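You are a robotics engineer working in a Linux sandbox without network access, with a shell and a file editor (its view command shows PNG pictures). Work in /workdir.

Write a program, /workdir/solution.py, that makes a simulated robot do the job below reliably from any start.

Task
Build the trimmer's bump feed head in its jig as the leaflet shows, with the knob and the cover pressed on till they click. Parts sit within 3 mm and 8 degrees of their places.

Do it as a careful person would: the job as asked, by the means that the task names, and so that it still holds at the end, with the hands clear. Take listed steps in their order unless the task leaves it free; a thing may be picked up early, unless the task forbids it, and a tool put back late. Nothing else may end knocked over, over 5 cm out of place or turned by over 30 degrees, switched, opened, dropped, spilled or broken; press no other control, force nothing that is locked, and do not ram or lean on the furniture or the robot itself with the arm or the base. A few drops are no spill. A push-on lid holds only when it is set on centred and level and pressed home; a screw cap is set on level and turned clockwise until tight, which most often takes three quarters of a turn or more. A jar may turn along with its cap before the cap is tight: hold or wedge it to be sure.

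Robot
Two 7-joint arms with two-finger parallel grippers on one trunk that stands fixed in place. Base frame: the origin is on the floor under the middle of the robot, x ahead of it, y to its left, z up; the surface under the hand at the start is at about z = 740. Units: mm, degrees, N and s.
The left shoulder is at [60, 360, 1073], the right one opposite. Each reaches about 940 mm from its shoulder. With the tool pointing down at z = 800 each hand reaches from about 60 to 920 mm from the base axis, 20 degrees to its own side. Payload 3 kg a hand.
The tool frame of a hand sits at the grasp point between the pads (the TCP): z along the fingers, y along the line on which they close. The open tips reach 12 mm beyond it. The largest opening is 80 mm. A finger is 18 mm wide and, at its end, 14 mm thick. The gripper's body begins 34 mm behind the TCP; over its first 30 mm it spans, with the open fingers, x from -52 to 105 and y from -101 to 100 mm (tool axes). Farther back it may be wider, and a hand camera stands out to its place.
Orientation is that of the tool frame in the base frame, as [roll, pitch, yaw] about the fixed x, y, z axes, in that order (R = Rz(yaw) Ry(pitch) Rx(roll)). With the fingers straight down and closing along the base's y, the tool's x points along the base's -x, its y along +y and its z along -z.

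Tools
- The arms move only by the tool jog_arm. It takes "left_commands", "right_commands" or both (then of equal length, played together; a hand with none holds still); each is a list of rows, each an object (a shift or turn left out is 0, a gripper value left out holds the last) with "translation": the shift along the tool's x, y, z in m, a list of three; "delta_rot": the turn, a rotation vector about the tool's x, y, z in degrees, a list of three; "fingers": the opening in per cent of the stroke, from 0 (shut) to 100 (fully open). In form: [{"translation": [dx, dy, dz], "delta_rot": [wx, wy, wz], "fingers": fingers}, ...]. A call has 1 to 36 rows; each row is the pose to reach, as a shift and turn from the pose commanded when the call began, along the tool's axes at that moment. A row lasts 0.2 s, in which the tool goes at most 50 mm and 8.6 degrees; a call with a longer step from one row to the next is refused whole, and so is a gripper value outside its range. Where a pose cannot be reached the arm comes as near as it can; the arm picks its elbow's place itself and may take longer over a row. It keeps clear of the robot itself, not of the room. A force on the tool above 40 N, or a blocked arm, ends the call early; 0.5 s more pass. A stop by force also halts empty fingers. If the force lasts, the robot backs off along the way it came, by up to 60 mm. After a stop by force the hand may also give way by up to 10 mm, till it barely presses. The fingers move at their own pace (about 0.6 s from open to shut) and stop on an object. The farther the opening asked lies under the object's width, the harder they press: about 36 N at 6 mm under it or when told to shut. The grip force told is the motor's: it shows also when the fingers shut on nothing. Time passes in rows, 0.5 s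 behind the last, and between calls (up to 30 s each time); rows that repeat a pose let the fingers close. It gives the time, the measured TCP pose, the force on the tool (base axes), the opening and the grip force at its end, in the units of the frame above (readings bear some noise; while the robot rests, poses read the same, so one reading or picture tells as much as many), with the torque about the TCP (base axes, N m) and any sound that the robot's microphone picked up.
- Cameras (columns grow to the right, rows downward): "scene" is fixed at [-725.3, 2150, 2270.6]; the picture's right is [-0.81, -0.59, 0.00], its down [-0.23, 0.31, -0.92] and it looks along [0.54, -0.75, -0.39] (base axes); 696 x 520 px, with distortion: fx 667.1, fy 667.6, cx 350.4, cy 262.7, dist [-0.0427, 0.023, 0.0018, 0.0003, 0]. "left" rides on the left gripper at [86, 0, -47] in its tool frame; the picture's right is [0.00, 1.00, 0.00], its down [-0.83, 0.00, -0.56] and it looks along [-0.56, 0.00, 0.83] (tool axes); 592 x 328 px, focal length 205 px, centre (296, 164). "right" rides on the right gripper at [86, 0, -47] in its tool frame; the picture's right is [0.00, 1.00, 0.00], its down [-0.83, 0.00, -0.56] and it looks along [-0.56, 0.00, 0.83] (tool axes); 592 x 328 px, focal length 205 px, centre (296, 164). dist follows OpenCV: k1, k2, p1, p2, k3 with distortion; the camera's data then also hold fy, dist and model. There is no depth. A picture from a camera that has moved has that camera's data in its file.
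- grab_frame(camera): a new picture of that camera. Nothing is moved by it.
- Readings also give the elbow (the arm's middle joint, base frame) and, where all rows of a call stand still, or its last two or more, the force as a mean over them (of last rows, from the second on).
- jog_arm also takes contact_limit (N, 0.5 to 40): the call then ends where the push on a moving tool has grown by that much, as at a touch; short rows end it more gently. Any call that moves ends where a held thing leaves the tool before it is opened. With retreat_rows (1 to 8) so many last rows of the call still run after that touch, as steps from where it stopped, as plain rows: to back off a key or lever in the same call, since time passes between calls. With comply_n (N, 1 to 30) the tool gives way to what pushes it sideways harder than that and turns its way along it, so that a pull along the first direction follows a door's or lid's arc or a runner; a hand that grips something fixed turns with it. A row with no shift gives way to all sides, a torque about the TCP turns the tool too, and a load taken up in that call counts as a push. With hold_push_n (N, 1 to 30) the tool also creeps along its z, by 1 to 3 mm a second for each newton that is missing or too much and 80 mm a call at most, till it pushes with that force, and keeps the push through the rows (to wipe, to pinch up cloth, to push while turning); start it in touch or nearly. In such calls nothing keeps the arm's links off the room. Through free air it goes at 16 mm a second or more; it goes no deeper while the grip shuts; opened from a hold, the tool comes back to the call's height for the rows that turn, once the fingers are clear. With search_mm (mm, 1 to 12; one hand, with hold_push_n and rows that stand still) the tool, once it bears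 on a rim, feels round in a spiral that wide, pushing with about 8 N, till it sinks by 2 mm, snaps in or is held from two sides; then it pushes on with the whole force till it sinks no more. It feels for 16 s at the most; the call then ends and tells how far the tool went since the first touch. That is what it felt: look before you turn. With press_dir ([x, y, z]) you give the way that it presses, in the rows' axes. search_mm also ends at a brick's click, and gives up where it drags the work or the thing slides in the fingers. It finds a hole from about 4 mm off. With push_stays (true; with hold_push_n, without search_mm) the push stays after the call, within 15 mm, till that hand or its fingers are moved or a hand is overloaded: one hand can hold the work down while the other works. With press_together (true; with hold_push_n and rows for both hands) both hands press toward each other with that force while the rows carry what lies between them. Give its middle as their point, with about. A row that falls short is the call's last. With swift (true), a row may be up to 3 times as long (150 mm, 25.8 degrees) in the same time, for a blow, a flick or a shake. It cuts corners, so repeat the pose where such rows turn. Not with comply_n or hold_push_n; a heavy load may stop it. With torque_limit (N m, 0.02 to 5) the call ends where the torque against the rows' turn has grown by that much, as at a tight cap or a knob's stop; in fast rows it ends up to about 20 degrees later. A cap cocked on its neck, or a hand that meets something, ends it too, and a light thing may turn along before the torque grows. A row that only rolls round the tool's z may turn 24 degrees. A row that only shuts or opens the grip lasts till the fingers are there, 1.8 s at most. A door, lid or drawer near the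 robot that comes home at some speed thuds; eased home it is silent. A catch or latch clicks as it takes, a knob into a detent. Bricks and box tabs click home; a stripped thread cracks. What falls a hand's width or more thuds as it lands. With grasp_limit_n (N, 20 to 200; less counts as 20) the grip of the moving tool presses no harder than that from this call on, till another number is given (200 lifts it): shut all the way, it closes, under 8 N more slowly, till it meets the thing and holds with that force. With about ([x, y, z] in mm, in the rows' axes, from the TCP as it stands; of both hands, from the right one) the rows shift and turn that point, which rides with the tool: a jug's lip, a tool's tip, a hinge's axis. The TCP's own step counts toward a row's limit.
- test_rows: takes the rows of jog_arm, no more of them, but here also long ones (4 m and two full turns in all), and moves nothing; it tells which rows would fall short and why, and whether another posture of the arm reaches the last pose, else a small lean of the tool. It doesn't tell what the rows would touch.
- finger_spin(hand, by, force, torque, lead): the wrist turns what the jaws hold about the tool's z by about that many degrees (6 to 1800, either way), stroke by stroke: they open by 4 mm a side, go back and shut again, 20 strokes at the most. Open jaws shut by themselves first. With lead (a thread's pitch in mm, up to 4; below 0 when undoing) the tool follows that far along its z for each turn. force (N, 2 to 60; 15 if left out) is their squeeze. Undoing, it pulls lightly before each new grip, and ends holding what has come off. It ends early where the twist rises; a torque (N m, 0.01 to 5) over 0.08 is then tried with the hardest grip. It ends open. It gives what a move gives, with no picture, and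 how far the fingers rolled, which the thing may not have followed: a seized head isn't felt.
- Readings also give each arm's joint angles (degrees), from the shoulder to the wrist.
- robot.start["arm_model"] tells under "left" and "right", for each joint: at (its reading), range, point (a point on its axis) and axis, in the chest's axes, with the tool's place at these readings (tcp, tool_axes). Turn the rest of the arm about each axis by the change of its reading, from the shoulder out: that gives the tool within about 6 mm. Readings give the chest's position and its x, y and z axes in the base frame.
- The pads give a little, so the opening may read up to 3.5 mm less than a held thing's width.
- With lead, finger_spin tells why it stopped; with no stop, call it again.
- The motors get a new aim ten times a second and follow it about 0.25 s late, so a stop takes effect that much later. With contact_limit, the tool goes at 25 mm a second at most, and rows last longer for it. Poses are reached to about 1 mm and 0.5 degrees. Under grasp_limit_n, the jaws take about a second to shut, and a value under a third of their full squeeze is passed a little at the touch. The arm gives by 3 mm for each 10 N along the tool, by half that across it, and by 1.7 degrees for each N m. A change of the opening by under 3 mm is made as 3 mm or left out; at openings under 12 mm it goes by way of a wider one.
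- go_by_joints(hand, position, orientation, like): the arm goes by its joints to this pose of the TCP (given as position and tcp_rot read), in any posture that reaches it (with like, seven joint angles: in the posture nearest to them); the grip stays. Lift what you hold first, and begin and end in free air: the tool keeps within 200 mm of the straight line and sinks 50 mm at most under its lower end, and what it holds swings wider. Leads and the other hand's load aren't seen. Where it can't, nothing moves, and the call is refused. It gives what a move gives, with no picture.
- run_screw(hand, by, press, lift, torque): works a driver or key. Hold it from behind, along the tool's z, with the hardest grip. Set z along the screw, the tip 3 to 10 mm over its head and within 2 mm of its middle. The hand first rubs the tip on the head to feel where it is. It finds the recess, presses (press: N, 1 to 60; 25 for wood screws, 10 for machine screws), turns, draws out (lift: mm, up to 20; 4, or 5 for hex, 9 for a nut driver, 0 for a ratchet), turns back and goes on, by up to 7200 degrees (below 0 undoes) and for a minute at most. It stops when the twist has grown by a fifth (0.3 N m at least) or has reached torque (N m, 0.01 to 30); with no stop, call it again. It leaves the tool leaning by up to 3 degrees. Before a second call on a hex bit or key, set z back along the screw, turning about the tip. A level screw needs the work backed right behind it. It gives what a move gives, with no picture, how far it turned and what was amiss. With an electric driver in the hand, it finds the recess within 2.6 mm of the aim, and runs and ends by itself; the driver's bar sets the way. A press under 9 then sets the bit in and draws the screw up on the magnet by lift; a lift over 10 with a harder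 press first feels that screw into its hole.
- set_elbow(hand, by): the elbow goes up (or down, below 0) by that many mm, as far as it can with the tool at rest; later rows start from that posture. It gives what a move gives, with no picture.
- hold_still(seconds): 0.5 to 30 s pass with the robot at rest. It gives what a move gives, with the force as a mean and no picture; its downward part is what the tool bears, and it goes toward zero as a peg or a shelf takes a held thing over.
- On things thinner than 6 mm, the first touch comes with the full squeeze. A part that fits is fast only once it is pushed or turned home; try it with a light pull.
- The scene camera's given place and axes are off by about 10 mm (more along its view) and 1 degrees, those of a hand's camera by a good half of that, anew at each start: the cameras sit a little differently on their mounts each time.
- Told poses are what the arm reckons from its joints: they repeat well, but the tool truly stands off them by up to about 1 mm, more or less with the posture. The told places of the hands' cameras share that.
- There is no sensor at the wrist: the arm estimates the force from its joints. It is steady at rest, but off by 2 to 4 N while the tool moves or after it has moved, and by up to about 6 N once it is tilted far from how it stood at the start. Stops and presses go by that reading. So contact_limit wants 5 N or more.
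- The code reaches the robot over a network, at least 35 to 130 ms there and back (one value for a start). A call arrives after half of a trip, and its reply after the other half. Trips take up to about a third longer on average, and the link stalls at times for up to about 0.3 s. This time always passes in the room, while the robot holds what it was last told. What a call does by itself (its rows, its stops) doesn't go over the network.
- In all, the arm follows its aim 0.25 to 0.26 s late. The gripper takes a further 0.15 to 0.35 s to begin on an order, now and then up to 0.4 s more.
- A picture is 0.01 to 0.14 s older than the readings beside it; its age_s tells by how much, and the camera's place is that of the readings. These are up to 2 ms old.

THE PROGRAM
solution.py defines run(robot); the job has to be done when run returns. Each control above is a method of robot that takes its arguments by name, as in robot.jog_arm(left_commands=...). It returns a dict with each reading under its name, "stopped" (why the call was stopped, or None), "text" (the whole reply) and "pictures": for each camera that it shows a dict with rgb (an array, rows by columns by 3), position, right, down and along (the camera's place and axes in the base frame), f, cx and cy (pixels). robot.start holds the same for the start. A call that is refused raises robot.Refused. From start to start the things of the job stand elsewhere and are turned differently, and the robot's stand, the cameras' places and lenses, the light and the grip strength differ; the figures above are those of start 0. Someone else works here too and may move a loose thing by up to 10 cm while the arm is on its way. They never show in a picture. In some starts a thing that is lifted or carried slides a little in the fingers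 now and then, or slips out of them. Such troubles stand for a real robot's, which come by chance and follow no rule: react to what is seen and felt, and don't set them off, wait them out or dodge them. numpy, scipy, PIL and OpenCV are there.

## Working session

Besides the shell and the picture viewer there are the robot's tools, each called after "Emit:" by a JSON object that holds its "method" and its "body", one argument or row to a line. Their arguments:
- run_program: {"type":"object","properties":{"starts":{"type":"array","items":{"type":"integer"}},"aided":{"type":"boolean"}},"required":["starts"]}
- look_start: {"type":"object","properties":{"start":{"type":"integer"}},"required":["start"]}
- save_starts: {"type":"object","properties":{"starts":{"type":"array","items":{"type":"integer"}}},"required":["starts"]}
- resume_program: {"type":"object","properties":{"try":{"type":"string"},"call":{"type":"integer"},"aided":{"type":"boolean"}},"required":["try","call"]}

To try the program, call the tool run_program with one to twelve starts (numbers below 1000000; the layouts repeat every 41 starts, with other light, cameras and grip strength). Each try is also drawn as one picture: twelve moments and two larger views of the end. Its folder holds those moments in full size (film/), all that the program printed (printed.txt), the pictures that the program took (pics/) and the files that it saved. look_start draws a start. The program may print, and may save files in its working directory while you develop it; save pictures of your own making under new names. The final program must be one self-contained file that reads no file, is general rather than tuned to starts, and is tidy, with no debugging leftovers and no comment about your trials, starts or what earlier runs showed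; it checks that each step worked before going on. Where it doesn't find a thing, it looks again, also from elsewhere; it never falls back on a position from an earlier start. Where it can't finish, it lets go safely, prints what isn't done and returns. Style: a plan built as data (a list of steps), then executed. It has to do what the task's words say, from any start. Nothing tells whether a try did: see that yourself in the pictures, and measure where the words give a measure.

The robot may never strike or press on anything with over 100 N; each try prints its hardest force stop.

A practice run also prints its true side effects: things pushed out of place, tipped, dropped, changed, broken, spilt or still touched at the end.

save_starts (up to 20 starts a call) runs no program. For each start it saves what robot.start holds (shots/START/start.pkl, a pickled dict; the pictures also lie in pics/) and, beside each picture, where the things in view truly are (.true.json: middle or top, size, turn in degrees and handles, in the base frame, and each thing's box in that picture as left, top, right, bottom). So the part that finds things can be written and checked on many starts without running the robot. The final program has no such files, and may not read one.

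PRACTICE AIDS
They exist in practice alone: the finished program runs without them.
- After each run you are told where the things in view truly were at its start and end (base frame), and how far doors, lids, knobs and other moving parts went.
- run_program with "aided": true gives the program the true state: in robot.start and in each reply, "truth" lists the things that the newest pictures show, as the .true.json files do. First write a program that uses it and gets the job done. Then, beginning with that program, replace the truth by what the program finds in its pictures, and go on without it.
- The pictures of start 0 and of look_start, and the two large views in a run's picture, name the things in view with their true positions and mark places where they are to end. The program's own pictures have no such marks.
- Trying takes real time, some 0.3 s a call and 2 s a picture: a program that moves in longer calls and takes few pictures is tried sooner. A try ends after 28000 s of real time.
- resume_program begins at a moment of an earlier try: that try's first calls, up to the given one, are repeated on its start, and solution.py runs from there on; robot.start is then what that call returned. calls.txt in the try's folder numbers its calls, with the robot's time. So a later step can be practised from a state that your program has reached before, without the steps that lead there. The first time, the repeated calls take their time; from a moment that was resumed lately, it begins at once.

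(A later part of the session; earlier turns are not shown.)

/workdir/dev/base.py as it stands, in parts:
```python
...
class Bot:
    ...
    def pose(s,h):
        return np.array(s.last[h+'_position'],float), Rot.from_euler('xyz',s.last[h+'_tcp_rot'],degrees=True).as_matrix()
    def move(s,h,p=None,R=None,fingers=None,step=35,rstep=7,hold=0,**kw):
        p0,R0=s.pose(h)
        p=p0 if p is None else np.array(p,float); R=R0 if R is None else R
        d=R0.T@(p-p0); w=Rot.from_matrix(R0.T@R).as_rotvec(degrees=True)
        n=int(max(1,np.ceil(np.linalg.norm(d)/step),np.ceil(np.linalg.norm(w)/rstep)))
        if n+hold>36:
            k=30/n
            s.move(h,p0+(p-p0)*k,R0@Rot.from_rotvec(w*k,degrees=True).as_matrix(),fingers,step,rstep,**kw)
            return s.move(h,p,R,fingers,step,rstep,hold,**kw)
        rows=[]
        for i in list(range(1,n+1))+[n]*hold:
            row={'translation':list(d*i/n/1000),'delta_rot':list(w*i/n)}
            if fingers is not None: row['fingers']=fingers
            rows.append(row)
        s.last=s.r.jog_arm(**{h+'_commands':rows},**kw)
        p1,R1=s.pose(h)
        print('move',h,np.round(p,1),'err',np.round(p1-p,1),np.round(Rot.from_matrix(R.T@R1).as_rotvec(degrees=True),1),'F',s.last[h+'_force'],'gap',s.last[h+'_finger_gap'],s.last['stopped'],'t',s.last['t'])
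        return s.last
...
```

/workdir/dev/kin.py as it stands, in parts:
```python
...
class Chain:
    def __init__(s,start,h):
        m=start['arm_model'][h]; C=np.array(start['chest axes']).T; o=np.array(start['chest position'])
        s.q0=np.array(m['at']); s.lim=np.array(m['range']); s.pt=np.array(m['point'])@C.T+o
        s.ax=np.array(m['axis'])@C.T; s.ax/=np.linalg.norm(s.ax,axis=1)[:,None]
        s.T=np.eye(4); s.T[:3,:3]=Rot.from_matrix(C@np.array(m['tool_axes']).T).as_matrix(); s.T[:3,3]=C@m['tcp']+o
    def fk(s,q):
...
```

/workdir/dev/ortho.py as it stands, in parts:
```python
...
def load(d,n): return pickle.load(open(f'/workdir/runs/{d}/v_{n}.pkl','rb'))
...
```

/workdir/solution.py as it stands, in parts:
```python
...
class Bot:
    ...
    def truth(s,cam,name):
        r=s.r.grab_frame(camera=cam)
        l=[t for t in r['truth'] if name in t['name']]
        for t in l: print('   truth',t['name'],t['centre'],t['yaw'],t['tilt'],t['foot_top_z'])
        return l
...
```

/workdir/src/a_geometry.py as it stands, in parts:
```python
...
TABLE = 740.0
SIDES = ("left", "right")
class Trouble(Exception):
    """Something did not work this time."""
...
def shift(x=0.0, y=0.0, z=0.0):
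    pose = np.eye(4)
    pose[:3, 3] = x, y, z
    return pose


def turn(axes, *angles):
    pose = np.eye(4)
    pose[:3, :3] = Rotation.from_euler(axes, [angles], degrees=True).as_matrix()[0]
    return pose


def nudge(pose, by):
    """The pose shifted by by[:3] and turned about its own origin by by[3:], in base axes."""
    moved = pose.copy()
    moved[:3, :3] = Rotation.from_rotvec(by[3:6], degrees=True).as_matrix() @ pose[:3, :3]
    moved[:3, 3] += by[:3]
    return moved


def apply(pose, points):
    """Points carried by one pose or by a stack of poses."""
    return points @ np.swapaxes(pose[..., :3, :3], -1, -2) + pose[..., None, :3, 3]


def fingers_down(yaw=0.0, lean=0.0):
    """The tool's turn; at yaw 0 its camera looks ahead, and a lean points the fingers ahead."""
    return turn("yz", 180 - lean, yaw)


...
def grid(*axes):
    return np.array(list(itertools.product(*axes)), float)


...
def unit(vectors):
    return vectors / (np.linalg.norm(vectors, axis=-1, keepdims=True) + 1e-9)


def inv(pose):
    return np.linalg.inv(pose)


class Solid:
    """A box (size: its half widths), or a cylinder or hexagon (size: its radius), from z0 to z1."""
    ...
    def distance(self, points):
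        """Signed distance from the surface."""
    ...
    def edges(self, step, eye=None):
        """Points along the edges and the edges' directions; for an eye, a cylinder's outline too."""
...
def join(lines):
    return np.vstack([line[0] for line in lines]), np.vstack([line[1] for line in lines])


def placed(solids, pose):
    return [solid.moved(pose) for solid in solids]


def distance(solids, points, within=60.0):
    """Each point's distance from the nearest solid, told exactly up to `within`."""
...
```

View /tmp/m.png

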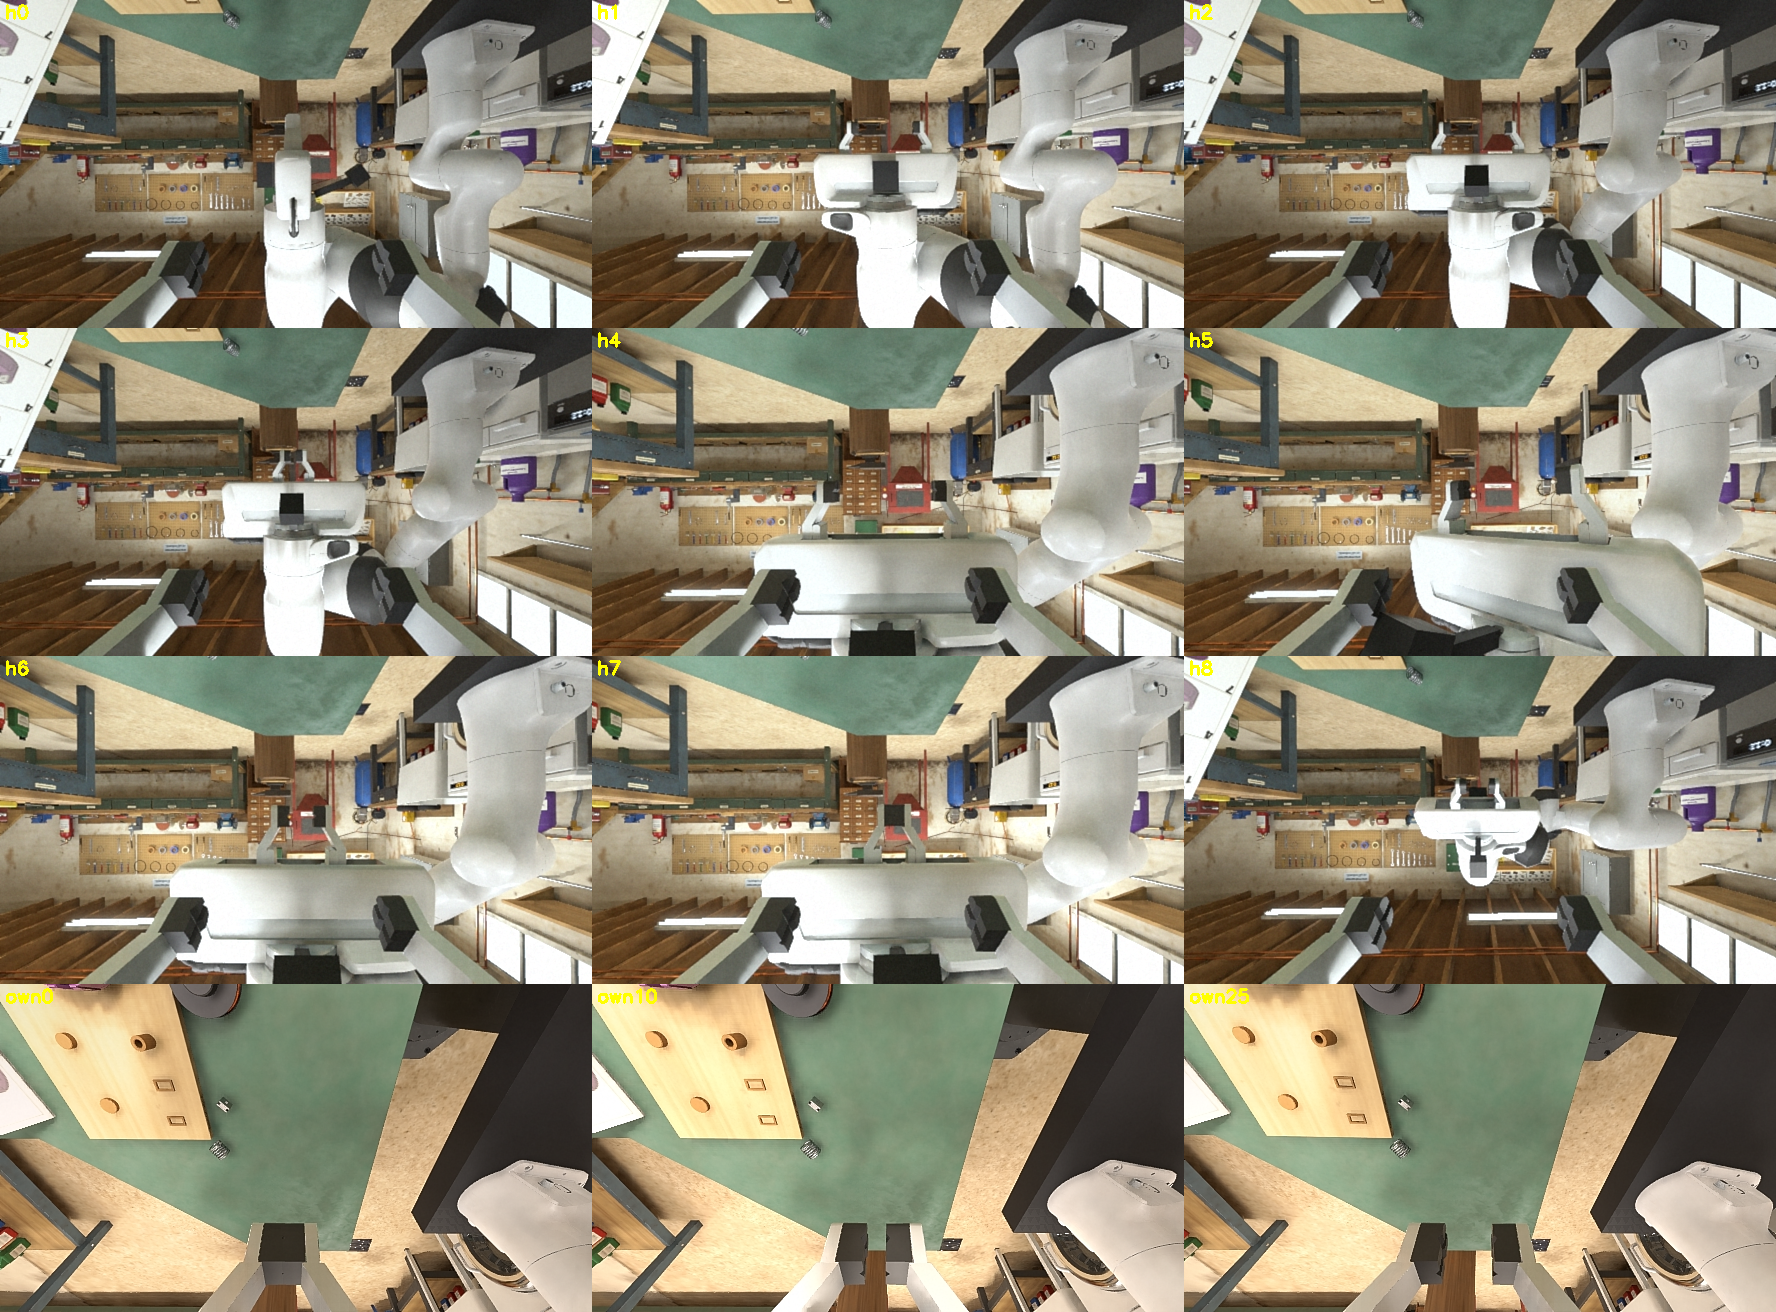

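```bash
cd /workdir/src; cat > b_motion.py <<'EOF'
from a_geometry import *  # DEV


# ---------------------------------------------------------------- the arms

CAMERA = shift(86, 0, -47) @ turn("zy", 90, -34.2)
FREE_AIR = 10.0
CAUTION = 20.0

# The cameras never see the room beside the shoulders, so the links keep out of it.
UNSEEN = [Solid("box", half, 0, 2500, shift(x, sign * y)) for sign in (1, -1)
          for half, x, y in (((120, 200), 270, 578), ((300, 200), -100, 720))]
MAST = Solid("round", 70, 0, 2500)


def finger_solids(opening):
    return [Solid("box", (9, thick / 2), z0, z1, shift(y=sign * (opening / 2 + inset + thick / 2)))
            for sign in (1, -1) for inset, thick, z0, z1 in ((0, 14, -8, 12), (2, 18, -22, -8), (8, 19, -34, -22))]


PALM = [Solid("box", (20, 101), -100, -34), Solid("box", (7, 101), -67, -34),
        Solid("box", (16, 15), -83, -47, shift(-36)), Solid("box", (32, 8), -100, -64, shift(50)),
        Solid("box", (12, 12), -26, -4, CAMERA), Solid("round", 48, -160, -100)]


def hand_spheres(opening, load=()):
    """Small spheres all over the hand and its load, in the tool frame."""
    groups = [(finger_solids(opening), 8, 0.0), (PALM, 13, 2.5), (load, 8, 0.0)]
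    clouds = [(solid.edges(step)[0], radius) for solids, step, radius in groups for solid in solids]
    corners = [apply(solid.pose, grid(*[(-1, 1)] * 3) * solid.extent) for solid in finger_solids(opening) + PALM[:5]]
    clouds += [(points, 0.0 if index < 6 else 2.5) for index, points in enumerate(corners)]
    return (np.vstack([points for points, _ in clouds]),
            np.concatenate([np.full(len(points), radius) for points, radius in clouds]))


class Arm:
    """Kinematics of one arm, for many postures at a time."""

    LINK_RADII = np.array([62] * 3 + [58] * 3 + [56] * 3 + [32] * 4 + [50] * 5)
    SWIVELS = (-75, -50, -30, -12, 12, 30, 50, 75)

    def __init__(self, start, side):
        model = start["arm_model"][side]
        chest = shift(*start["chest position"])
        chest[:3, :3] = np.array(start["chest axes"]).T
        self.zero, self.limits = np.array(model["at"]), np.array(model["range"])
        self.points = apply(chest, np.array(model["point"]))
        self.axes = unit(np.array(model["axis"]) @ chest[:3, :3].T)
        self.tool = shift(*model["tcp"])
        self.tool[:3, :3] = Rotation.from_matrix(np.array(model["tool_axes"]).T).as_matrix()
        self.tool = chest @ self.tool

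    def forward(self, joints):
        """Tool poses, and a point and the direction of each joint's axis."""
        poses, points, axes = np.tile(np.eye(4), (len(joints), 1, 1)), [], []
        for point, axis, angle in zip(self.points, self.axes, np.radians(joints - self.zero).T):
            points.append(poses[:, :3, :3] @ point + poses[:, :3, 3])
            axes.append(poses[:, :3, :3] @ axis)
            twist = np.zeros((4, 4))
            twist[:3, :3], twist[:3, 3] = np.cross(np.eye(3), axis), np.cross(point, axis)
            angle = angle[:, None, None]
            poses = poses @ (np.eye(4) + np.sin(angle) * twist + (1 - np.cos(angle)) * (twist @ twist))
        return poses @ self.tool, np.stack(points, 1), np.stack(axes, 1)

    def inverse(self, tools, seeds):
        """Joints for the tool poses, with the third joint as seeded, and which of them get there."""
        joints, busy = seeds.copy(), np.arange(len(seeds))
        for _ in range(24):
            now, points, axes = self.forward(joints[busy])
            twist = np.cross(now[:, :3, :3], tools[busy, :3, :3], axis=1).sum(2) / 2
            error = np.c_[tools[busy, :3, 3] - now[:, :3, 3], 300 * twist]
            short = (np.abs(error).max(1) > 0.05) | (np.einsum("nij,nij->n", now[:, :3, :3], tools[busy, :3, :3]) < 2)
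            rates = np.concatenate([np.cross(axes, now[:, None, :3, 3] - points), 300 * axes], 2)[short]
            busy = busy[short]
            if not len(busy):
                break
            rates[:, 2] = 0
            step = rates @ np.linalg.solve(rates.transpose(0, 2, 1) @ rates + 30 * np.eye(6), error[short, :, None])
            step = np.degrees(step[..., 0])
            step /= np.maximum(1, np.abs(step).max(1, keepdims=True) / 22)
            joints[busy] = np.clip(joints[busy] + step, *self.working_range().T)
        return joints, ~np.isin(np.arange(len(seeds)), busy)

    def working_range(self):
        limits = self.limits + [6, -6]
        limits[3, 0] = 36
        return limits

    def seeds(self, tools):
        """Elbow-up first guesses, one for each tool pose and swivel."""
        out = tools[:, :3, 3] - 200 * tools[:, :3, 2] - self.points[0]
        bearing = np.degrees(np.arctan2(out[:, 1], out[:, 0]))
        yaw = np.degrees(np.arctan2(-tools[:, 0, 1], tools[:, 1, 1]))
        seeds = np.tile([0.0, 20, 0, 100, 0, 60, 0], (len(tools), len(self.SWIVELS), 1))
        seeds[..., 2] = self.SWIVELS
        seeds[..., 0] = bearing[:, None] - 0.8 * seeds[..., 2]
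        seeds[..., 6] = ((bearing - yaw + 225) % 360 - 225)[:, None]
        return seeds.reshape(-1, 7)

    def strain(self, joints):
        """Grows towards the joints' limits, a stretched arm and a swivelled elbow."""
        limits = self.working_range()
        slack = np.minimum(joints - limits[:, 0], limits[:, 1] - joints)
        return (np.maximum(1 - slack / 22, 0) ** 2).sum(1) * 3 + (joints[:, 2] / 70) ** 2 + (joints[:, 4] / 110) ** 2

    def links(self, joints):
        """Centres of the spheres that cover the links."""
        _, points, axes = self.forward(joints)
        upper, elbow, wrist, flange = (points[:, j] for j in (2, 3, 4, 6))
        centres = [upper - back * axes[:, 2] for back in (30, 100, 170)]
        centres += [elbow + aside * axes[:, 3] for aside in (-55, 0, 55)]
        centres += [wrist - back * axes[:, 4] for back in (330, 270, 210)]
        centres += [wrist - back * axes[:, 4] + aside * axes[:, 5] for back in (140, 80) for aside in (-80, 80)]
        centres += [wrist + aside * axes[:, 5] for aside in (-75, 0, 75)]
        centres += [flange - back * axes[:, 6] for back in (70, 140)]
        return np.stack(centres, 1)


class Rig:
    """The robot, moved so that it keeps clear of the things it is told about."""

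    def __init__(self, robot):
        self.robot, self.state = robot, robot.start
        self.arms = {side: Arm(robot.start, side) for side in SIDES}

    def tool(self, side):
        return shift(*self.state[side + "_position"]) @ turn("xyz", *self.state[side + "_tcp_rot"])

    def joints(self, side):
        return np.array(self.state[side + "_joint angles"], float)

    def gap(self, side):
        return self.state[side + "_finger_gap"]

    def call(self, name, **arguments):
        try:
            self.state = {**self.state, **getattr(self.robot, name)(**arguments)}
        except self.robot.Refused as refusal:
            raise Trouble(f"{name} was refused: {refusal}") from refusal
        return self.state

    def jog(self, side, target, step=25.0, **options):
        """Goes straight to the target pose, and tells whether it got through without a stop."""
        change = inv(self.tool(side)) @ target
        twist = Rotation.from_matrix(change[:3, :3]).as_rotvec(degrees=True)
        count = int(min(max(np.linalg.norm(change[:3, 3]) / step, np.linalg.norm(twist) / 6), 35)) + 1
        rows = [{"translation": (change[:3, 3] * share / 1000).tolist(), "delta_rot": (twist * share).tolist()}
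                for share in np.arange(1, count + 1) / count]
        return not self.call("jog_arm", **{side + "_commands": rows}, **options)["stopped"]

    def fingers(self, side, opening, **options):
        self.call("jog_arm", **{side + "_commands": [{"fingers": float(np.clip(opening / 0.8, 0, 100))}]}, **options)

    def other_arm(self, side):
        other = SIDES[side == "left"]
        centres = self.arms[other].links(self.joints(other)[None])[0]
        return ([Solid("round", radius, -radius, radius, shift(*centre))
                 for centre, radius in zip(centres, Arm.LINK_RADII)]
                + placed([Solid("box", (105, 105), -130, 15)], self.tool(other)))

    def hand_room(self, side, tools, hand, things):
        """Room round each of the hand's spheres at each tool pose."""
        points, radii = hand
        centres = apply(tools, points)
        around = distance(UNSEEN + self.other_arm(side), centres) - CAUTION
        return np.minimum(distance(things, centres), around) - radii

    def link_room(self, side, joints, things):
        solids = [solid for solid in things if solid.pose[2, 3] > TABLE + 50] + UNSEEN + [MAST] + self.other_arm(side)
        return distance(solids, self.arms[side].links(joints), 150.0) - Arm.LINK_RADII - CAUTION + FREE_AIR

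    def postures(self, side, tools, hand, things, margin=FREE_AIR):
        """For each tool pose the best joints, and their cost: infinite where there is no way."""
        arm, count = self.arms[side], len(Arm.SWIVELS)
        best, cost = np.zeros((len(tools), 7)), np.full(len(tools), np.inf)
        near = np.flatnonzero(np.linalg.norm(tools[:, :3, 3] - 207 * tools[:, :3, 2] - arm.points[0], axis=1) < 810)
        room = self.hand_room(side, tools[near], hand, things).min(1, initial=60)
        near, room = near[room > margin], room[room > margin]
        joints, there = arm.inverse(np.repeat(tools[near], count, 0), arm.seeds(tools[near]))
        costs = np.full(len(joints), np.inf)
        spare = self.link_room(side, joints[there], things).min(1, initial=60) - FREE_AIR
        costs[there] = np.where(spare > 0, arm.strain(joints[there]) + 2 * np.exp(-np.abs(spare) / 12), np.inf)
        choice = costs.reshape(-1, count).argmin(1) + count * np.arange(len(near))
        best[near], cost[near] = joints[choice], costs[choice] + 3 * np.exp((margin - room) / 3)
        return best, cost

    def route(self, side, goal, hand, things):
        """Postures between which straight joint moves lead to the goal."""
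        arm, start = self.arms[side], self.joints(side)

        def room(joints):
            return np.hstack([self.hand_room(side, arm.forward(joints)[0], hand, things),
                              self.link_room(side, joints, things)])

        def raised(joints):
            tool = arm.forward(joints[None])[0][0]
            inward = unit((arm.points[0] - tool[:3, 3]) * [1, 1, 0])
            tools = [shift(*(back * inward + [0, 0, up])) @ tool for back, up in
                     ((0, 50), (20, 120), (60, max(1080 - tool[2, 3], 30)))]
            lifted, there = arm.inverse(np.array(tools), np.tile(joints, (3, 1)))
            return list(lifted[there])

        def is_free(a, b):
            path = np.linspace(nodes[a], nodes[b], int(np.abs(nodes[a] - nodes[b]).max() / 4) + 3)
            heights = arm.forward(path)[0][:, 2, 3]
            if heights.min() < min(heights[0], heights[-1]) - 25:
                return False
            return np.all(room(path) > np.minimum(FREE_AIR, np.minimum(at_start if a == 0 else np.inf, at_goal) - 2))

        middle = np.array([0, -5, 0, 125, 0, 60, 0]) + (start + goal) / 2 * [0, 0, 0, 0, 0, 0, 1]
        middle[0] = -22 * np.sign(arm.points[0, 1])
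        nodes = [start, goal, middle] + raised(start) + raised(goal)
        at_start, at_goal = room(np.array(nodes[:2]))
        ways = [(0, *via, 1) for count in range(4) for via in itertools.permutations(range(2, len(nodes)), count)]
        ways.sort(key=lambda way: sum(np.abs(nodes[a] - nodes[b]).max() + 15 for a, b in zip(way, way[1:])))
        known = {}
        for way in ways:
            legs = list(zip(way, way[1:]))
            if all(known.get(leg, True) for leg in legs) and all(
                    known.get(leg) or known.setdefault(leg, is_free(*leg)) for leg in legs):
                return [nodes[index] for index in way]
        raise Trouble(f"the {side} arm has no free way")

    def travel(self, side, goal, things, load=()):
        """Goes through free air to the goal posture, in pieces short enough to follow the checked path."""
        way = self.route(side, goal, hand_spheres(self.gap(side), load), things)
        for a, b in zip(way, way[1:]):
            pieces = int(np.max(np.abs(b - a) / [50, 50, 50, 50, 70, 70, 170])) + 1
            for joints in np.linspace(a, b, pieces + 1)[1:]:
                tool = self.arms[side].forward(joints[None])[0][0]
                self.call("go_by_joints", hand=side, position=tool[:3, 3].tolist(), like=joints.tolist(),
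                          orientation=Rotation.from_matrix(tool[:3, :3]).as_euler("xyz", degrees=True).tolist())
                if self.state["stopped"] or np.abs(self.joints(side) - joints).max() > 25:
                    raise Trouble(f"the {side} arm did not get where it was sent: {self.state['stopped']}")
EOF
python3 - <<'EOF'
import sys,pickle,time; sys.path.insert(0,'/workdir/src')
from b_motion import *
np.set_printoptions(suppress=True,precision=2,linewidth=200)
print(CAMERA)
class R: start=pickle.load(open('/workdir/shots/26/start.pkl','rb'))
rig=Rig(R)
for s in SIDES:
    print(rig.arms[s].forward(rig.joints(s)[None])[0][0][:3,3], rig.tool(s)[:3,3], rig.joints(s))
hand=hand_spheres(30); print(len(hand[0]))
table=[Solid('box',(2000,2000),0,740)]
rig.state=dict(rig.state)
for s,sg in (('left',1),('right',-1)):
    q,c=rig.postures(s,np.array([shift(470,sg*250,1150)@fingers_down(y) for y in (0,-20*sg)]),hand,table); print(s,q,c, rig.arms[s].forward(q)[1][:,3])
    rig.state[s+'_joint angles']=q[0]; rig.state[s+'_position']=[470,sg*250,1150]
t=time.time()
xs=np.arange(440,921,40); ys=np.arange(-400,401,50)
G=grid(xs,ys)
for lean in (0,20):
  tools=np.array([shift(x,y,765)@fingers_down(np.degrees(np.arctan2(y+360,x-60)),lean) for x,y in G])
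  q,c=rig.postures('right',tools,hand,table,2); print(time.time()-t); print(ys); print(np.c_[xs,c.reshape(len(xs),-1)].round(1))
print(q[:,2].reshape(len(xs),-1))
EOF
```

```text
[[  0.    -0.83  -0.56  86.  ]
 [  1.     0.     0.     0.  ]
 [  0.    -0.56   0.83 -47.  ]
 [  0.     0.     0.     1.  ]]
[ 457.3   295.55 1052.71] [ 457.2  295.4 1052.8] [  4.2 -24.3   4.8 146.5   2.3  57.7   7.3]
[ 539.84 -225.62 1069.67] [ 540.  -225.3 1069.8] [ 10.2  -8.2   5.3 128.2   0.8  60.   15. ]
542
left [[ 85.34 -23.22 -75.   128.71 -36.06  57.03  45.53]
 [ 85.24 -22.94 -75.   128.51 -36.09  56.29  26.85]] [inf inf] [[ 130.99  471.1  1371.82]
 [ 130.91  469.79 1372.32]]
right [[ 85.3  -24.   -75.   129.97 -39.42  54.67  50.2 ]
 [ 85.3  -24.   -75.   129.97 -39.42  54.67  30.2 ]] [inf inf] [[ 130.36 -475.28 1370.36]
 [ 130.36 -475.28 1370.36]]
0.07578492164611816
[-400 -350 -300 -250 -200 -150 -100  -50    0   50  100  150  200  250  300  350  400]
[[440.    inf   inf   1.7   1.3   1.1   0.8   0.6   0.9   0.8   0.5   0.3   0.4   0.7   0.3   inf   inf   inf]
 [480.    inf   inf   2.    1.1   1.1   0.8   0.6   0.6   0.9   0.5   0.3   0.2   0.3   1.6   inf   inf   inf]
 [520.    inf   inf   2.3   1.    1.1   0.8   0.6   0.5   0.5   0.5   0.3   0.3   0.6   inf   inf   inf   inf]
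 [560.    inf   inf   1.4   1.    1.    0.8   0.6   0.5   0.4   0.5   0.3   0.4   1.5   inf   inf   inf   inf]
 [600.    2.6   1.2   1.    1.    0.9   0.8   0.6   0.5   0.4   0.4   0.3   0.4   2.    inf   inf   inf   inf]
 [640.    1.3   1.1   1.    1.    0.9   0.8   0.6   0.5   0.4   0.4   0.3   1.7   inf   inf   inf   inf   inf]
 [680.    1.3   1.1   1.    0.9   0.9   0.8   0.6   0.5   0.4   0.4   0.7   inf   inf   inf   inf   inf   inf]
 [720.    1.3   1.1   1.    1.    0.9   0.8   0.6   0.5   0.5   0.5   inf   inf   inf   inf   inf   inf   inf]
 [760.    1.6   1.2   1.1   1.    0.9   0.9   0.7   0.6   1.4   inf   inf   inf   inf   inf   inf   inf   inf]
 [800.    2.8   1.6   1.3   1.2   1.1   1.1   1.5   inf   inf   inf   inf   inf   inf   inf   inf   inf   inf]
 [840.    inf   5.9   5.7   4.    inf   inf   inf   inf   inf   inf   inf   inf   inf   inf   inf   inf   inf]
 [880.    inf   inf   inf   inf   inf   inf   inf   inf   inf   inf   inf   inf   inf   inf   inf   inf   inf]
 [920.    inf   inf   inf   inf   inf   inf   inf   inf   inf   inf   inf   inf   inf   inf   inf   inf   inf]]
0.17855286598205566
[-400 -350 -300 -250 -200 -150 -100  -50    0   50  100  150  200  250  300  350  400]
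[[440.    inf   inf   inf   inf   inf   1.8   3.2   inf   2.2   inf   2.3   inf   1.6   0.8   inf   inf   inf]
 [480.    inf   inf   inf   2.2   inf   3.9   1.7   inf   inf   inf   0.8   0.9   1.1   0.7   inf   inf   inf]
 [520.    inf   inf   2.4   2.    1.6   1.4   1.3   1.7   inf   0.7   0.5   0.4   0.4   0.4   1.    inf   inf]
 [560.    inf   2.    1.7   1.7   1.5   1.3   1.1   1.1   0.8   0.6   0.5   0.4   0.3   0.5   inf   inf   inf]
 [600.    inf   1.9   1.6   1.5   1.3   1.1   1.    0.9   0.8   0.6   0.5   0.4   0.3   1.1   inf   inf   inf]
 [640.    1.8   1.6   1.5   1.5   1.2   1.    0.9   0.8   0.7   0.6   0.4   0.3   0.3   1.7   inf   inf   inf]
 [680.    1.5   1.5   1.4   1.4   1.2   1.    0.8   0.8   0.7   0.6   0.4   0.3   0.5   inf   inf   inf   inf]
 [720.    1.5   1.4   1.4   1.3   1.1   0.9   0.8   0.7   0.7   0.6   0.4   0.4   inf   inf   inf   inf   inf]
 [760.    1.5   1.4   1.3   1.3   1.1   0.9   0.8   0.7   0.6   0.6   0.6   inf   inf   inf   inf   inf   inf]
 [800.    1.6   1.4   1.3   1.3   1.1   0.9   0.8   0.7   0.7   1.5   inf   inf   inf   inf   inf   inf   inf]
 [840.    2.    1.6   1.5   1.4   1.4   1.1   0.9   1.4   inf   inf   inf   inf   inf   inf   inf   inf   inf]
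 [880.    inf   3.    2.4   2.3   2.6   3.4   inf   inf   inf   inf   inf   inf   inf   inf   inf   inf   inf]
 [920.    inf   inf   inf   inf   inf   inf   inf   inf   inf   inf   inf   inf   inf   inf   inf   inf   inf]]
[[  0.   0.   0. -75. -75. -30. -30. -75. -12. -75. -12. -75.  12.  12.   0.   0.   0.]
 [  0.   0. -75. -30. -75. -30. -30. -75. -75. -75. -12. -12. -12.  12.   0.   0.   0.]
 [  0.   0. -50. -50. -30. -30. -30. -30. -75. -12. -12. -12. -12. -12. -12.   0.   0.]
 [-75. -50. -50. -50. -30. -30. -30. -30. -12. -12. -12. -12. -12. -12. -75. -75.   0.]
 [-75. -50. -50. -50. -30. -30. -30. -30. -30. -12. -12. -12. -12. -12. -75.   0.   0.]
 [-50. -50. -50. -50. -30. -30. -30. -30. -30. -12. -12. -12. -12.  12.   0.   0.   0.]
 [-50. -50. -50. -50. -30. -30. -30. -30. -30. -12. -12. -12. -12. -75.   0.   0.   0.]
 [-50. -50. -50. -50. -30. -30. -30. -30. -30. -12. -12. -12. -75.   0.   0.   0.   0.]
 [-50. -50. -50. -50. -30. -30. -30. -30. -30. -30. -12. -75.   0.   0.   0.   0.   0.]
 [-50. -50. -50. -50. -30. -30. -30. -30. -30. -12. -75.   0.   0.   0.   0.   0.   0.]
 [-50. -50. -50. -50. -30. -30. -30. -30. -75.   0.   0.   0.   0.   0.   0.   0.   0.]
 [-75. -50. -50. -50. -30. -30. -75.   0.   0.   0.   0.   0.   0.   0.   0.   0.   0.]
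 [-75. -75. -75. -75.   0.   0.   0.   0.   0.   0.   0.   0.   0.   0.   0.   0.   0.]]
```

```bash
cd /workdir/src; cat > c_vision.py <<'EOF'
from b_motion import *  # DEV


# ---------------------------------------------------------------- pictures

class View:
    """One picture of a hand camera. `mount` is that camera's correction, shared by all its pictures."""

    def __init__(self, picture, tool, opening, mount):
        self.rgb = np.asarray(picture["rgb"])
        self.told = shift(*picture["position"])
        self.told[:3, :3] = Rotation.from_matrix(np.c_[picture["right"], picture["down"], picture["along"]]).as_matrix()
        self.focus, self.centre = picture["f"], np.array([picture["cx"], picture["cy"]]) - 0.5
        self.tool, self.mount = tool, mount
        self.fingers = placed(finger_solids(opening), tool)
        self.tones = np.log(self.rgb.astype(np.float32) + 20)

    def camera(self, mount=None):
        return self.told @ nudge(np.eye(4), self.mount if mount is None else mount)

    def eye(self):
        return self.camera()[:3, 3]

    def project(self, points, mount=None):
        """Columns and rows; far outside the picture for what lies behind the camera."""
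        mount = self.mount if mount is None else mount
        camera = self.camera(mount)
        local = (points - camera[:3, 3]) @ camera[:3, :3]
        focus = self.focus * (1 + mount[6] / 100)
        return local[..., :2] * (focus / np.maximum(local[..., 2:], 1e-2)) + self.centre + mount[7:9]

    def silhouette(self, solids, grow=0):
        mask = np.zeros(self.rgb.shape[:2], np.uint8)
        for solid in solids:
            pixels = self.project(solid.edges(max(solid.extent.max() / 12, 1))[0])
            pixels = pixels[np.abs(pixels).max(1) < 4000]
            if len(pixels) > 2:
                cv2.fillConvexPoly(mask, cv2.convexHull(np.round(pixels).astype(np.int32)), 1)
        return cv2.dilate(mask, cv2.getStructuringElement(cv2.MORPH_ELLIPSE, (2 * grow + 1,) * 2)) > 0

    def clear(self, grow=4):
        """Where the fingers leave the view free."""
        return ~self.silhouette(self.fingers, grow)

    def colour(self, name):
        red, green, blue = np.moveaxis(cv2.GaussianBlur(self.tones, (0, 0), 1.0), -1, 0)
        if name == "green":
            return (green - red > 0.085) & (green - blue > -0.04)
        if name == "purple":
            return (red - green > 0.1) & (blue - green > 0.1)
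        return (red - green > 0.22) & (green - blue > 0.3) if name == "orange" else None

    def edge_field(self, blur):
        """Edge direction as a doubled angle, near 1 in length on a clear edge and near 0 on a plain surface."""
        smooth = cv2.GaussianBlur(self.tones, (0, 0), blur)
        across, down = (cv2.Sobel(smooth, cv2.CV_32F, *order, scale=1 / 8) for order in ((1, 0), (0, 1)))
        energy = (across ** 2 + down ** 2).sum(2)
        floor = 12 * np.median(energy[:230]) + 0.0004 / blur ** 2
        ridge = cv2.dilate(energy, np.ones((2 * int(blur + 0.5) + 1,) * 2, np.uint8))
        doubled = np.dstack([(across ** 2 - down ** 2).sum(2), 2 * (across * down).sum(2)])
        return doubled / (ridge + floor)[..., None]

    def outline(self, solids, step, others=()):
        """The edges of the solids that this view shows: points and directions."""
        eye = self.eye()
        points, directions = join([solid.edges(step, eye) for solid in solids])
        pixels = self.project(points)
        seen = np.all((pixels > 3) & (pixels < np.array(self.rgb.shape[1::-1]) - 4), 1)
        points, directions = points[seen], directions[seen]
        rays = points[:, None] + unit(eye - points)[:, None] * np.geomspace(0.8, 90, 18)[:, None]
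        seen = distance([*solids, *others], rays, 0.0).min(1) > -0.15
        seen &= distance(self.fingers, rays, 2.0).min(1) > 1.0
        seen &= lookup(self.clear(0) | True, self.project(points)) > 0
        return points[seen], directions[seen]

    def normals(self, points, directions):
        along = unit(self.project(points + 0.1 * directions) - self.project(points))
        return along[:, ::-1] * [-1, 1]


def lookup(image, pixels, how=cv2.INTER_LINEAR):
    """The image's values at any array of pixel places, 0 outside it."""
    flat = pixels.reshape(-1, 2).astype(np.float32)
    rows = np.pad(flat, ((0, 1024 - len(flat) % 1024), (0, 0))).reshape(-1, 1024, 2)
    values = cv2.remap(image.astype(np.float32, copy=False), rows, None, how)
    return values.reshape(-1, *image.shape[2:])[:len(flat)].reshape(*pixels.shape[:-1], *image.shape[2:])


def top_map(views, images, xs, ys, height):
    """The views' images laid on a level plane and averaged, and the number of views on each cell."""
    cells = grid(xs, ys, [height]).reshape(len(xs), len(ys), 3)
    total = count = 0
    for view, image in zip(views, images):
        pixels, clear = view.project(cells), view.clear(8)
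        total, count = total + lookup(image * clear, pixels), count + lookup(clear, pixels)
    return total / np.maximum(count, 1e-3), count
EOF
cat > /tmp/t1.py <<'EOF'
import sys,pickle,time,json; sys.path.insert(0,'/workdir/src')
from c_vision import *
ims=[]
for s in (0,4,12,20,27,31,40,8):
    st=pickle.load(open(f'/workdir/shots/{s}/start.pkl','rb'))
    row=[]
    for h in SIDES:
        tool=shift(*st[h+'_position'])@turn('xyz',*st[h+'_tcp_rot'])
        v=View(st['pictures'][h],tool,80,np.zeros(9))
        im=v.rgb[:,:,::-1].copy()
        m=np.zeros_like(im); m[v.colour('green')]=(0,160,0); m[v.colour('purple')]=(200,0,200); m[v.colour('orange')]=(0,128,255); m[~v.clear()]+=60
        row+=[im,m]
    ims.append(cv2.resize(np.hstack(row),None,fx=.75,fy=.75))
cv2.imwrite('/tmp/m.png',np.vstack(ims))
EOF
python3 /tmp/t1.py
```

```text
(no output)
```

View /tmp/m.png

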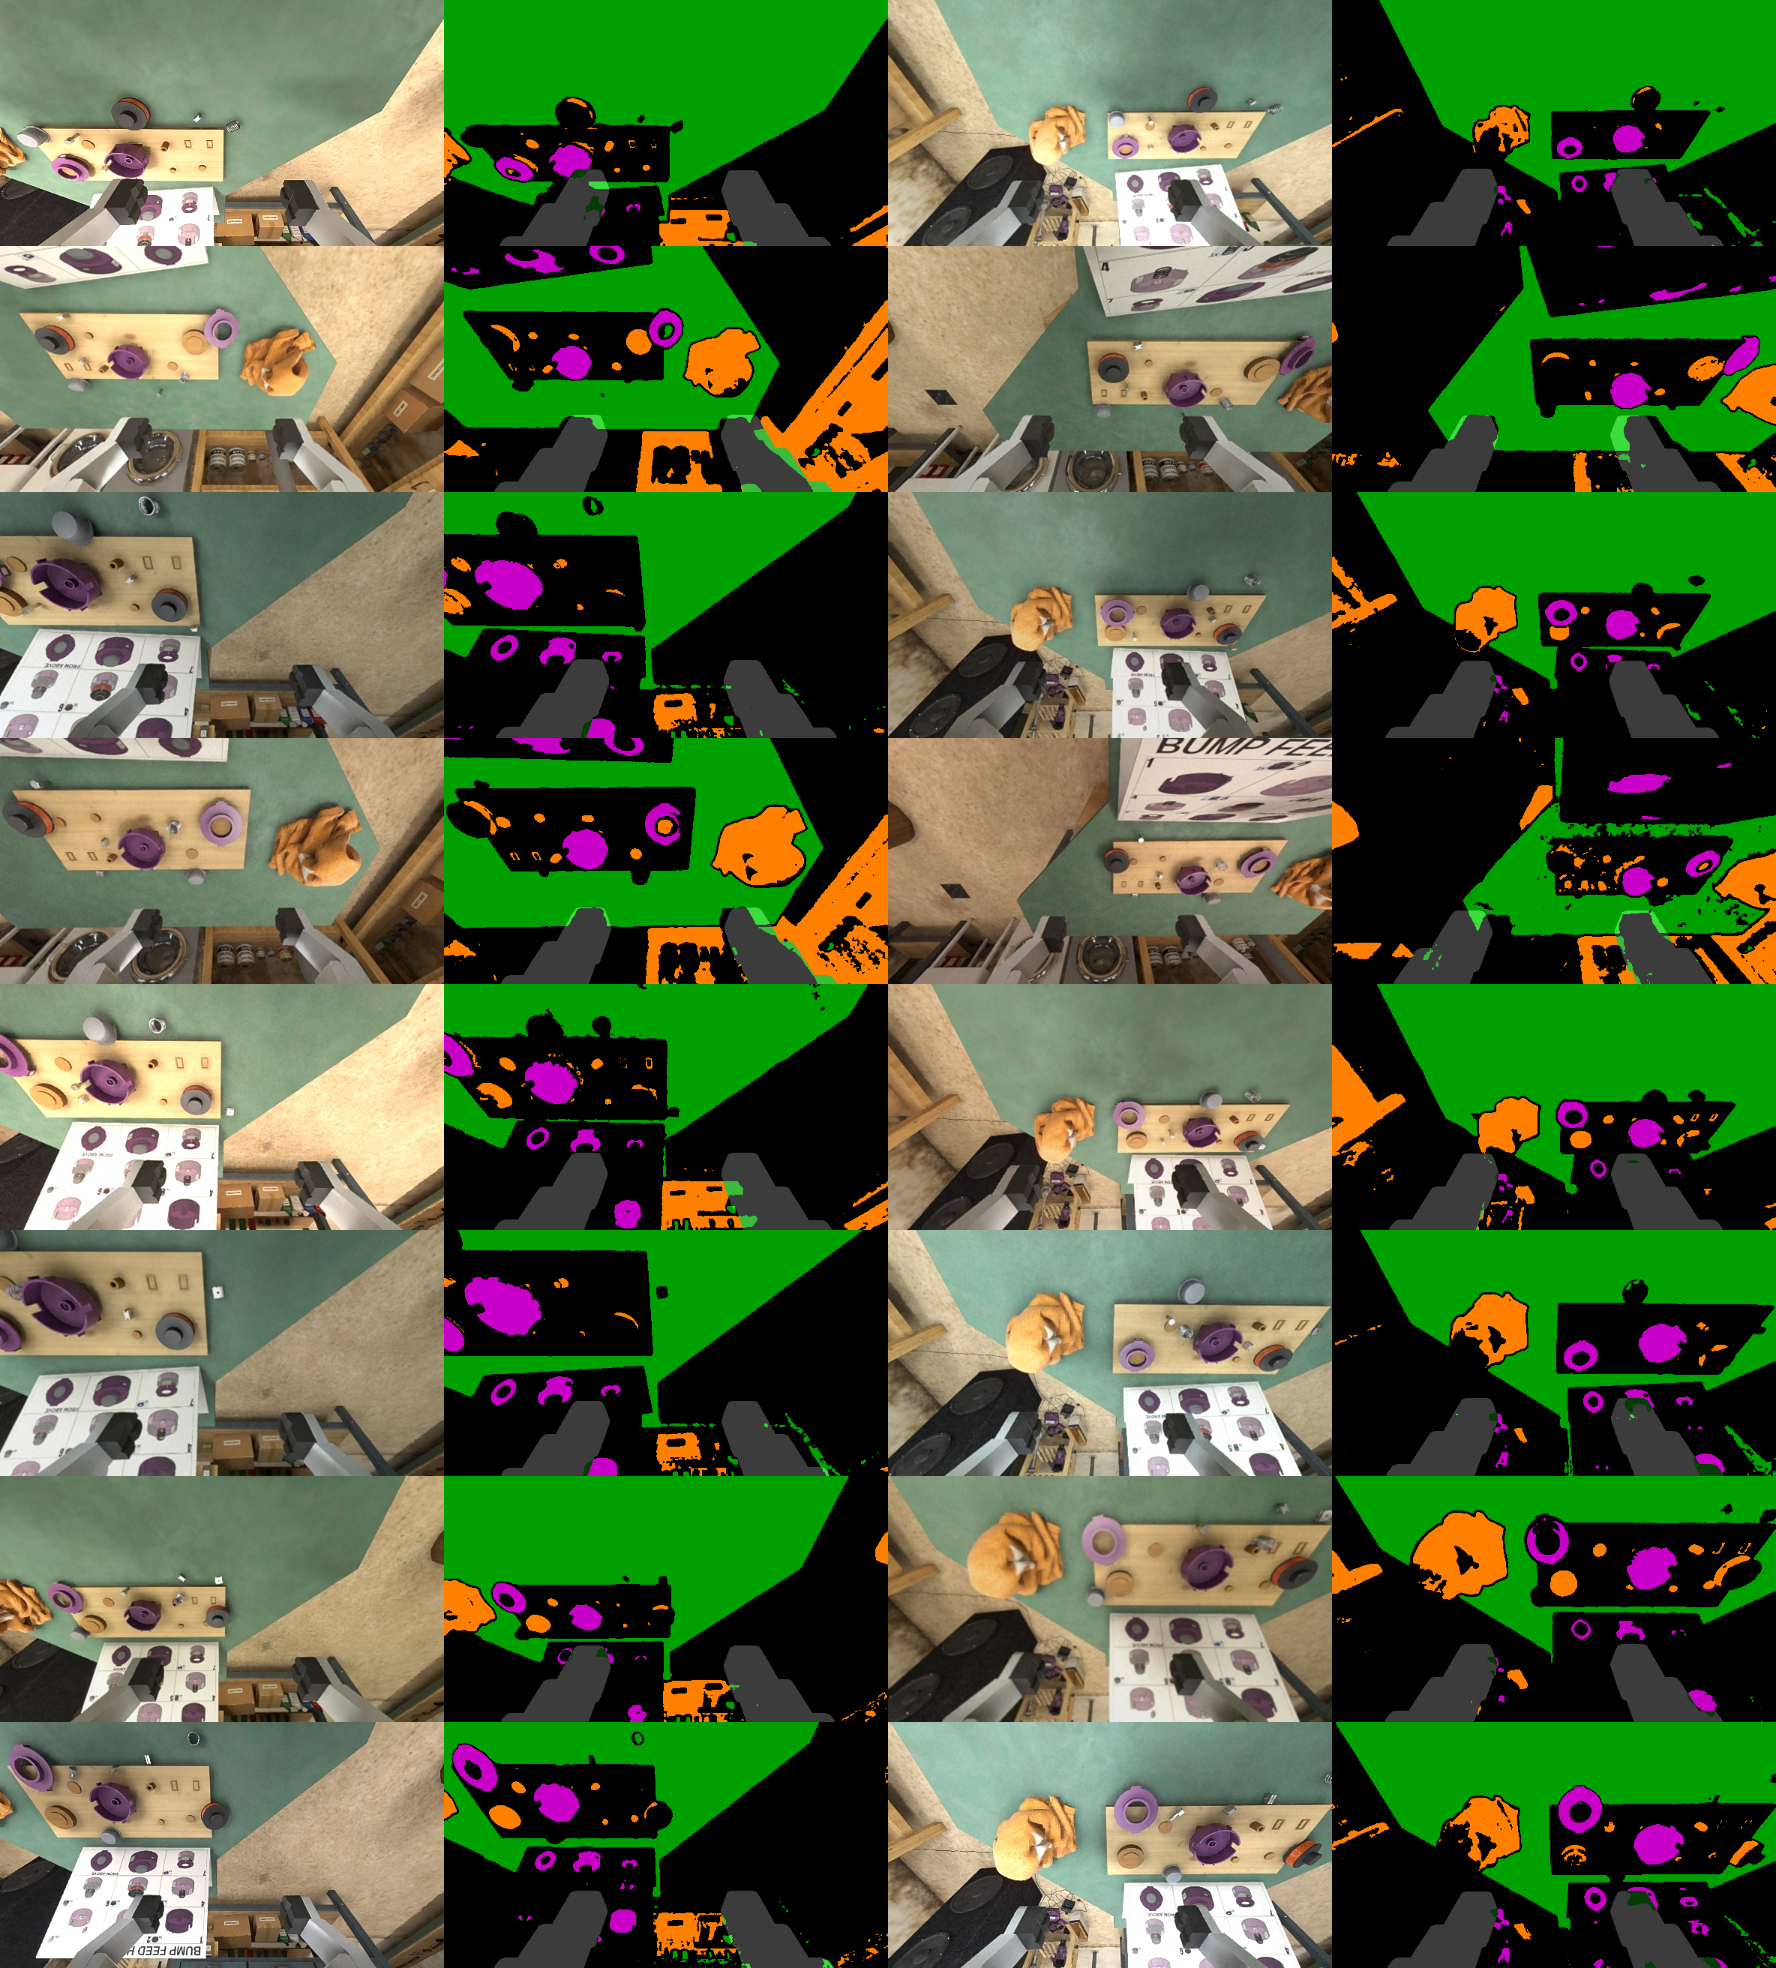

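```bash
cd /workdir; df -h . | tail -1; ls runs/012_start26/pics | head -5; cat > dev/build.py <<'EOF'
import sys,glob
names=sys.argv[1:] or sorted(glob.glob('/workdir/src/[a-z]_*.py'))
text='\n\n'.join(''.join(l for l in open(n) if '# DEV' not in l).strip('\n')+'\n' for n in names)
open('/workdir/solution.py','w').write(text)
print(len(text.splitlines()),'lines')
EOF
cat > dev/collect.py <<'EOF'
from c_vision import *  # DEV
import pickle, time

def viewpoints(rig, side, target, reach, count, things, leans=(-30, -15, 0, 15, 30)):
    options = grid(np.arange(0, 360, 30), leans, (1.0, 1.25, 1.6))
    tools = np.array([shift(*target) @ fingers_down(yaw, lean) @ shift(*-apply(CAMERA, np.array([[0, -0.08, 1]]) * reach * far)[0])
                      for yaw, lean, far in options])
    joints, cost = rig.postures(side, tools, hand_spheres(80), things, FREE_AIR + 4)
    eyes = (tools @ CAMERA)[:, :3, 3]
    rays = unit(eyes - target)
    cost += 7 * (options[:, 2] - 1) + 6 * np.maximum(0.72 - rays[:, 2], 0)
    cost[distance(things, target + rays[:, None] * np.linspace(45, reach, 12)[:, None]).min(1) < 3] += 6
    now, chosen = rig.joints(side), []
    for _ in range(count):
        best = np.argmin(cost + np.abs(joints - now).max(1) / 120)
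        if np.isinf(cost[best]):
            break
        now = joints[best]
        chosen.append(now)
        cost += 5 * np.exp((rays @ rays[best] - 1) / 0.2)
        cost[best] = np.inf
    return chosen

def run(robot):
    rig = Rig(robot); log = []; truth = {}
    def note(reply):
        for t in reply.get('truth') or []:
            key = t['name']
            if 'eyelet' in key:
                old = [k for k in truth if 'eyelet' in k]
                d = [np.linalg.norm(np.subtract(truth[k]['centre'], t['centre'])) for k in old]
                key = old[int(np.argmin(d))] if d and (min(d) < 5 or len(old) == 2) else key + str(len(old))
            truth[key] = t
    def snap(side, tag):
        r = robot.grab_frame(camera=side); note(r)
        p = dict(r['pictures'][side]); p['rgb'] = cv2.imencode('.png', np.asarray(p['rgb']))[1]
        log.append(dict(tag=tag, side=side, pic=p, tool=rig.tool(side), gap=rig.gap(side), q=rig.joints(side), truth=r['truth'], t=rig.state['t']))
    def go(side, q, things):
        rig.travel(side, q, things); print('go', side, np.round(q), 'dev', np.round(rig.joints(side) - q), rig.state['t'])
    def park(side, things):
        sg = 1 if side == 'left' else -1
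        ys = np.array([330, 290, 250, 210])
        q, c = rig.postures(side, np.array([shift(620, sg * y, 1140) @ fingers_down() for y in ys]), hand_spheres(80), things)
        b = np.argmin(c - ys / 30)
        if np.linalg.norm(rig.tool(side)[:3, 3] - [620, sg * ys[b], 1140]) > 5: go(side, q[b], things)
    def look(side, target, reach, count, things, tag, **k):
        park(SIDES[side == 'left'], things)
        qs = viewpoints(rig, side, np.array(target, float), reach, count, things, **k)
        for q in qs:
            try: go(side, q, things)
            except Trouble as e: print('TROUBLE', e); continue
            snap(side, tag)
        return len(qs)
    note(robot.start)
    unknown = [Solid('box', (2000, 2000), 0, 1010)]
    for side in SIDES:
        rig.jog(side, shift(z=max(1075 - rig.tool(side)[2, 3], 0)) @ rig.tool(side))
    try:
        for side, sg in (('right', -1), ('left', 1)):
            park(side, unknown)
        for side, sg in (('right', -1), ('left', 1)):
            for x, y, lean in ((620, 150, -15), (500, 60, -5)):
                q, c = rig.postures(side, (shift(x, sg * y, 1090) @ fingers_down(0, lean))[None], hand_spheres(80), unknown)
                if np.isfinite(c[0]): go(side, q[0], unknown); snap(side, 'over')
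                else: print('no overview', side, x, y)
            park(side, unknown)
        H = truth['trimmer head housing']; kit = shift(*H['centre'][:2]) @ turn('z', H['yaw'] + 90)
        def world():
            w = [Solid('box', (2000, 2000), 0, 740), Solid('box', (100, 240), 740, 754, kit @ shift(20)), Solid('round', 50, 754, 799, kit),
                 Solid('round', 40, 754, 776, kit @ shift(50, -180)), Solid('round', 9, 754, 776, kit @ shift(-40, 85))]
            L = truth.get('bump feed head leaflet')
            lp = shift(*L['centre'][:2], 740) @ turn('z', L['yaw'] + 90) @ shift(-100) if L else kit @ shift(125, 0, 740)
            w += [Solid('box', (30, 215 if L else 240), 0, 300, lp @ turn('y', 27) @ shift(30)), Solid('box', (35, 215), 0, 265, lp @ shift(165))]
            for k, t in truth.items():
                if 'shirt' in k: w.append(Solid('round', 110, 740, 865, shift(*t['centre'][:2])))
                elif not any(n in k for n in ('board', 'leaflet', 'housing')):
                    w.append(Solid('round', max(t['size'][:2]) / 2 + 2, *t['foot_top_z'], shift(*t['centre'][:2])))
            return w
        for side, sg in (('left', 1), ('right', -1)):
            c = apply(kit, np.array([[20., 0, 750]]))[0]
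            look(side, c + [0, sg * 190, 0], 260, 3, world(), 'survey')
            look(side, [*H['centre'][:2], 780], 180, 4, world(), 'housing')
        parts = [k for k in truth if any(n in k for n in ('bolt', 'eyelet', 'spring', 'spool', 'knob', 'cover'))]
        parts.sort(key=lambda k: truth[k]['centre'][1])
        for k in parts:
            c = truth[k]['centre']; side = 'left' if c[1] > 0 else 'right'
            n = look(side, c, 115 if max(truth[k]['size']) < 35 else 140, 3, world(), k)
            if n < 3: print('FEW VIEWS', k, c, n)
    finally:
        pickle.dump(log, open('data.pkl', 'wb'))
EOF
python3 dev/build.py src/a_geometry.py src/b_motion.py src/c_vision.py dev/collect.py
```

```text
/dev/vda        252G  1.7G   80G   3% /
000_left.json
000_left.png
000_right.json
000_right.png
000_scene.json
571 lines
```

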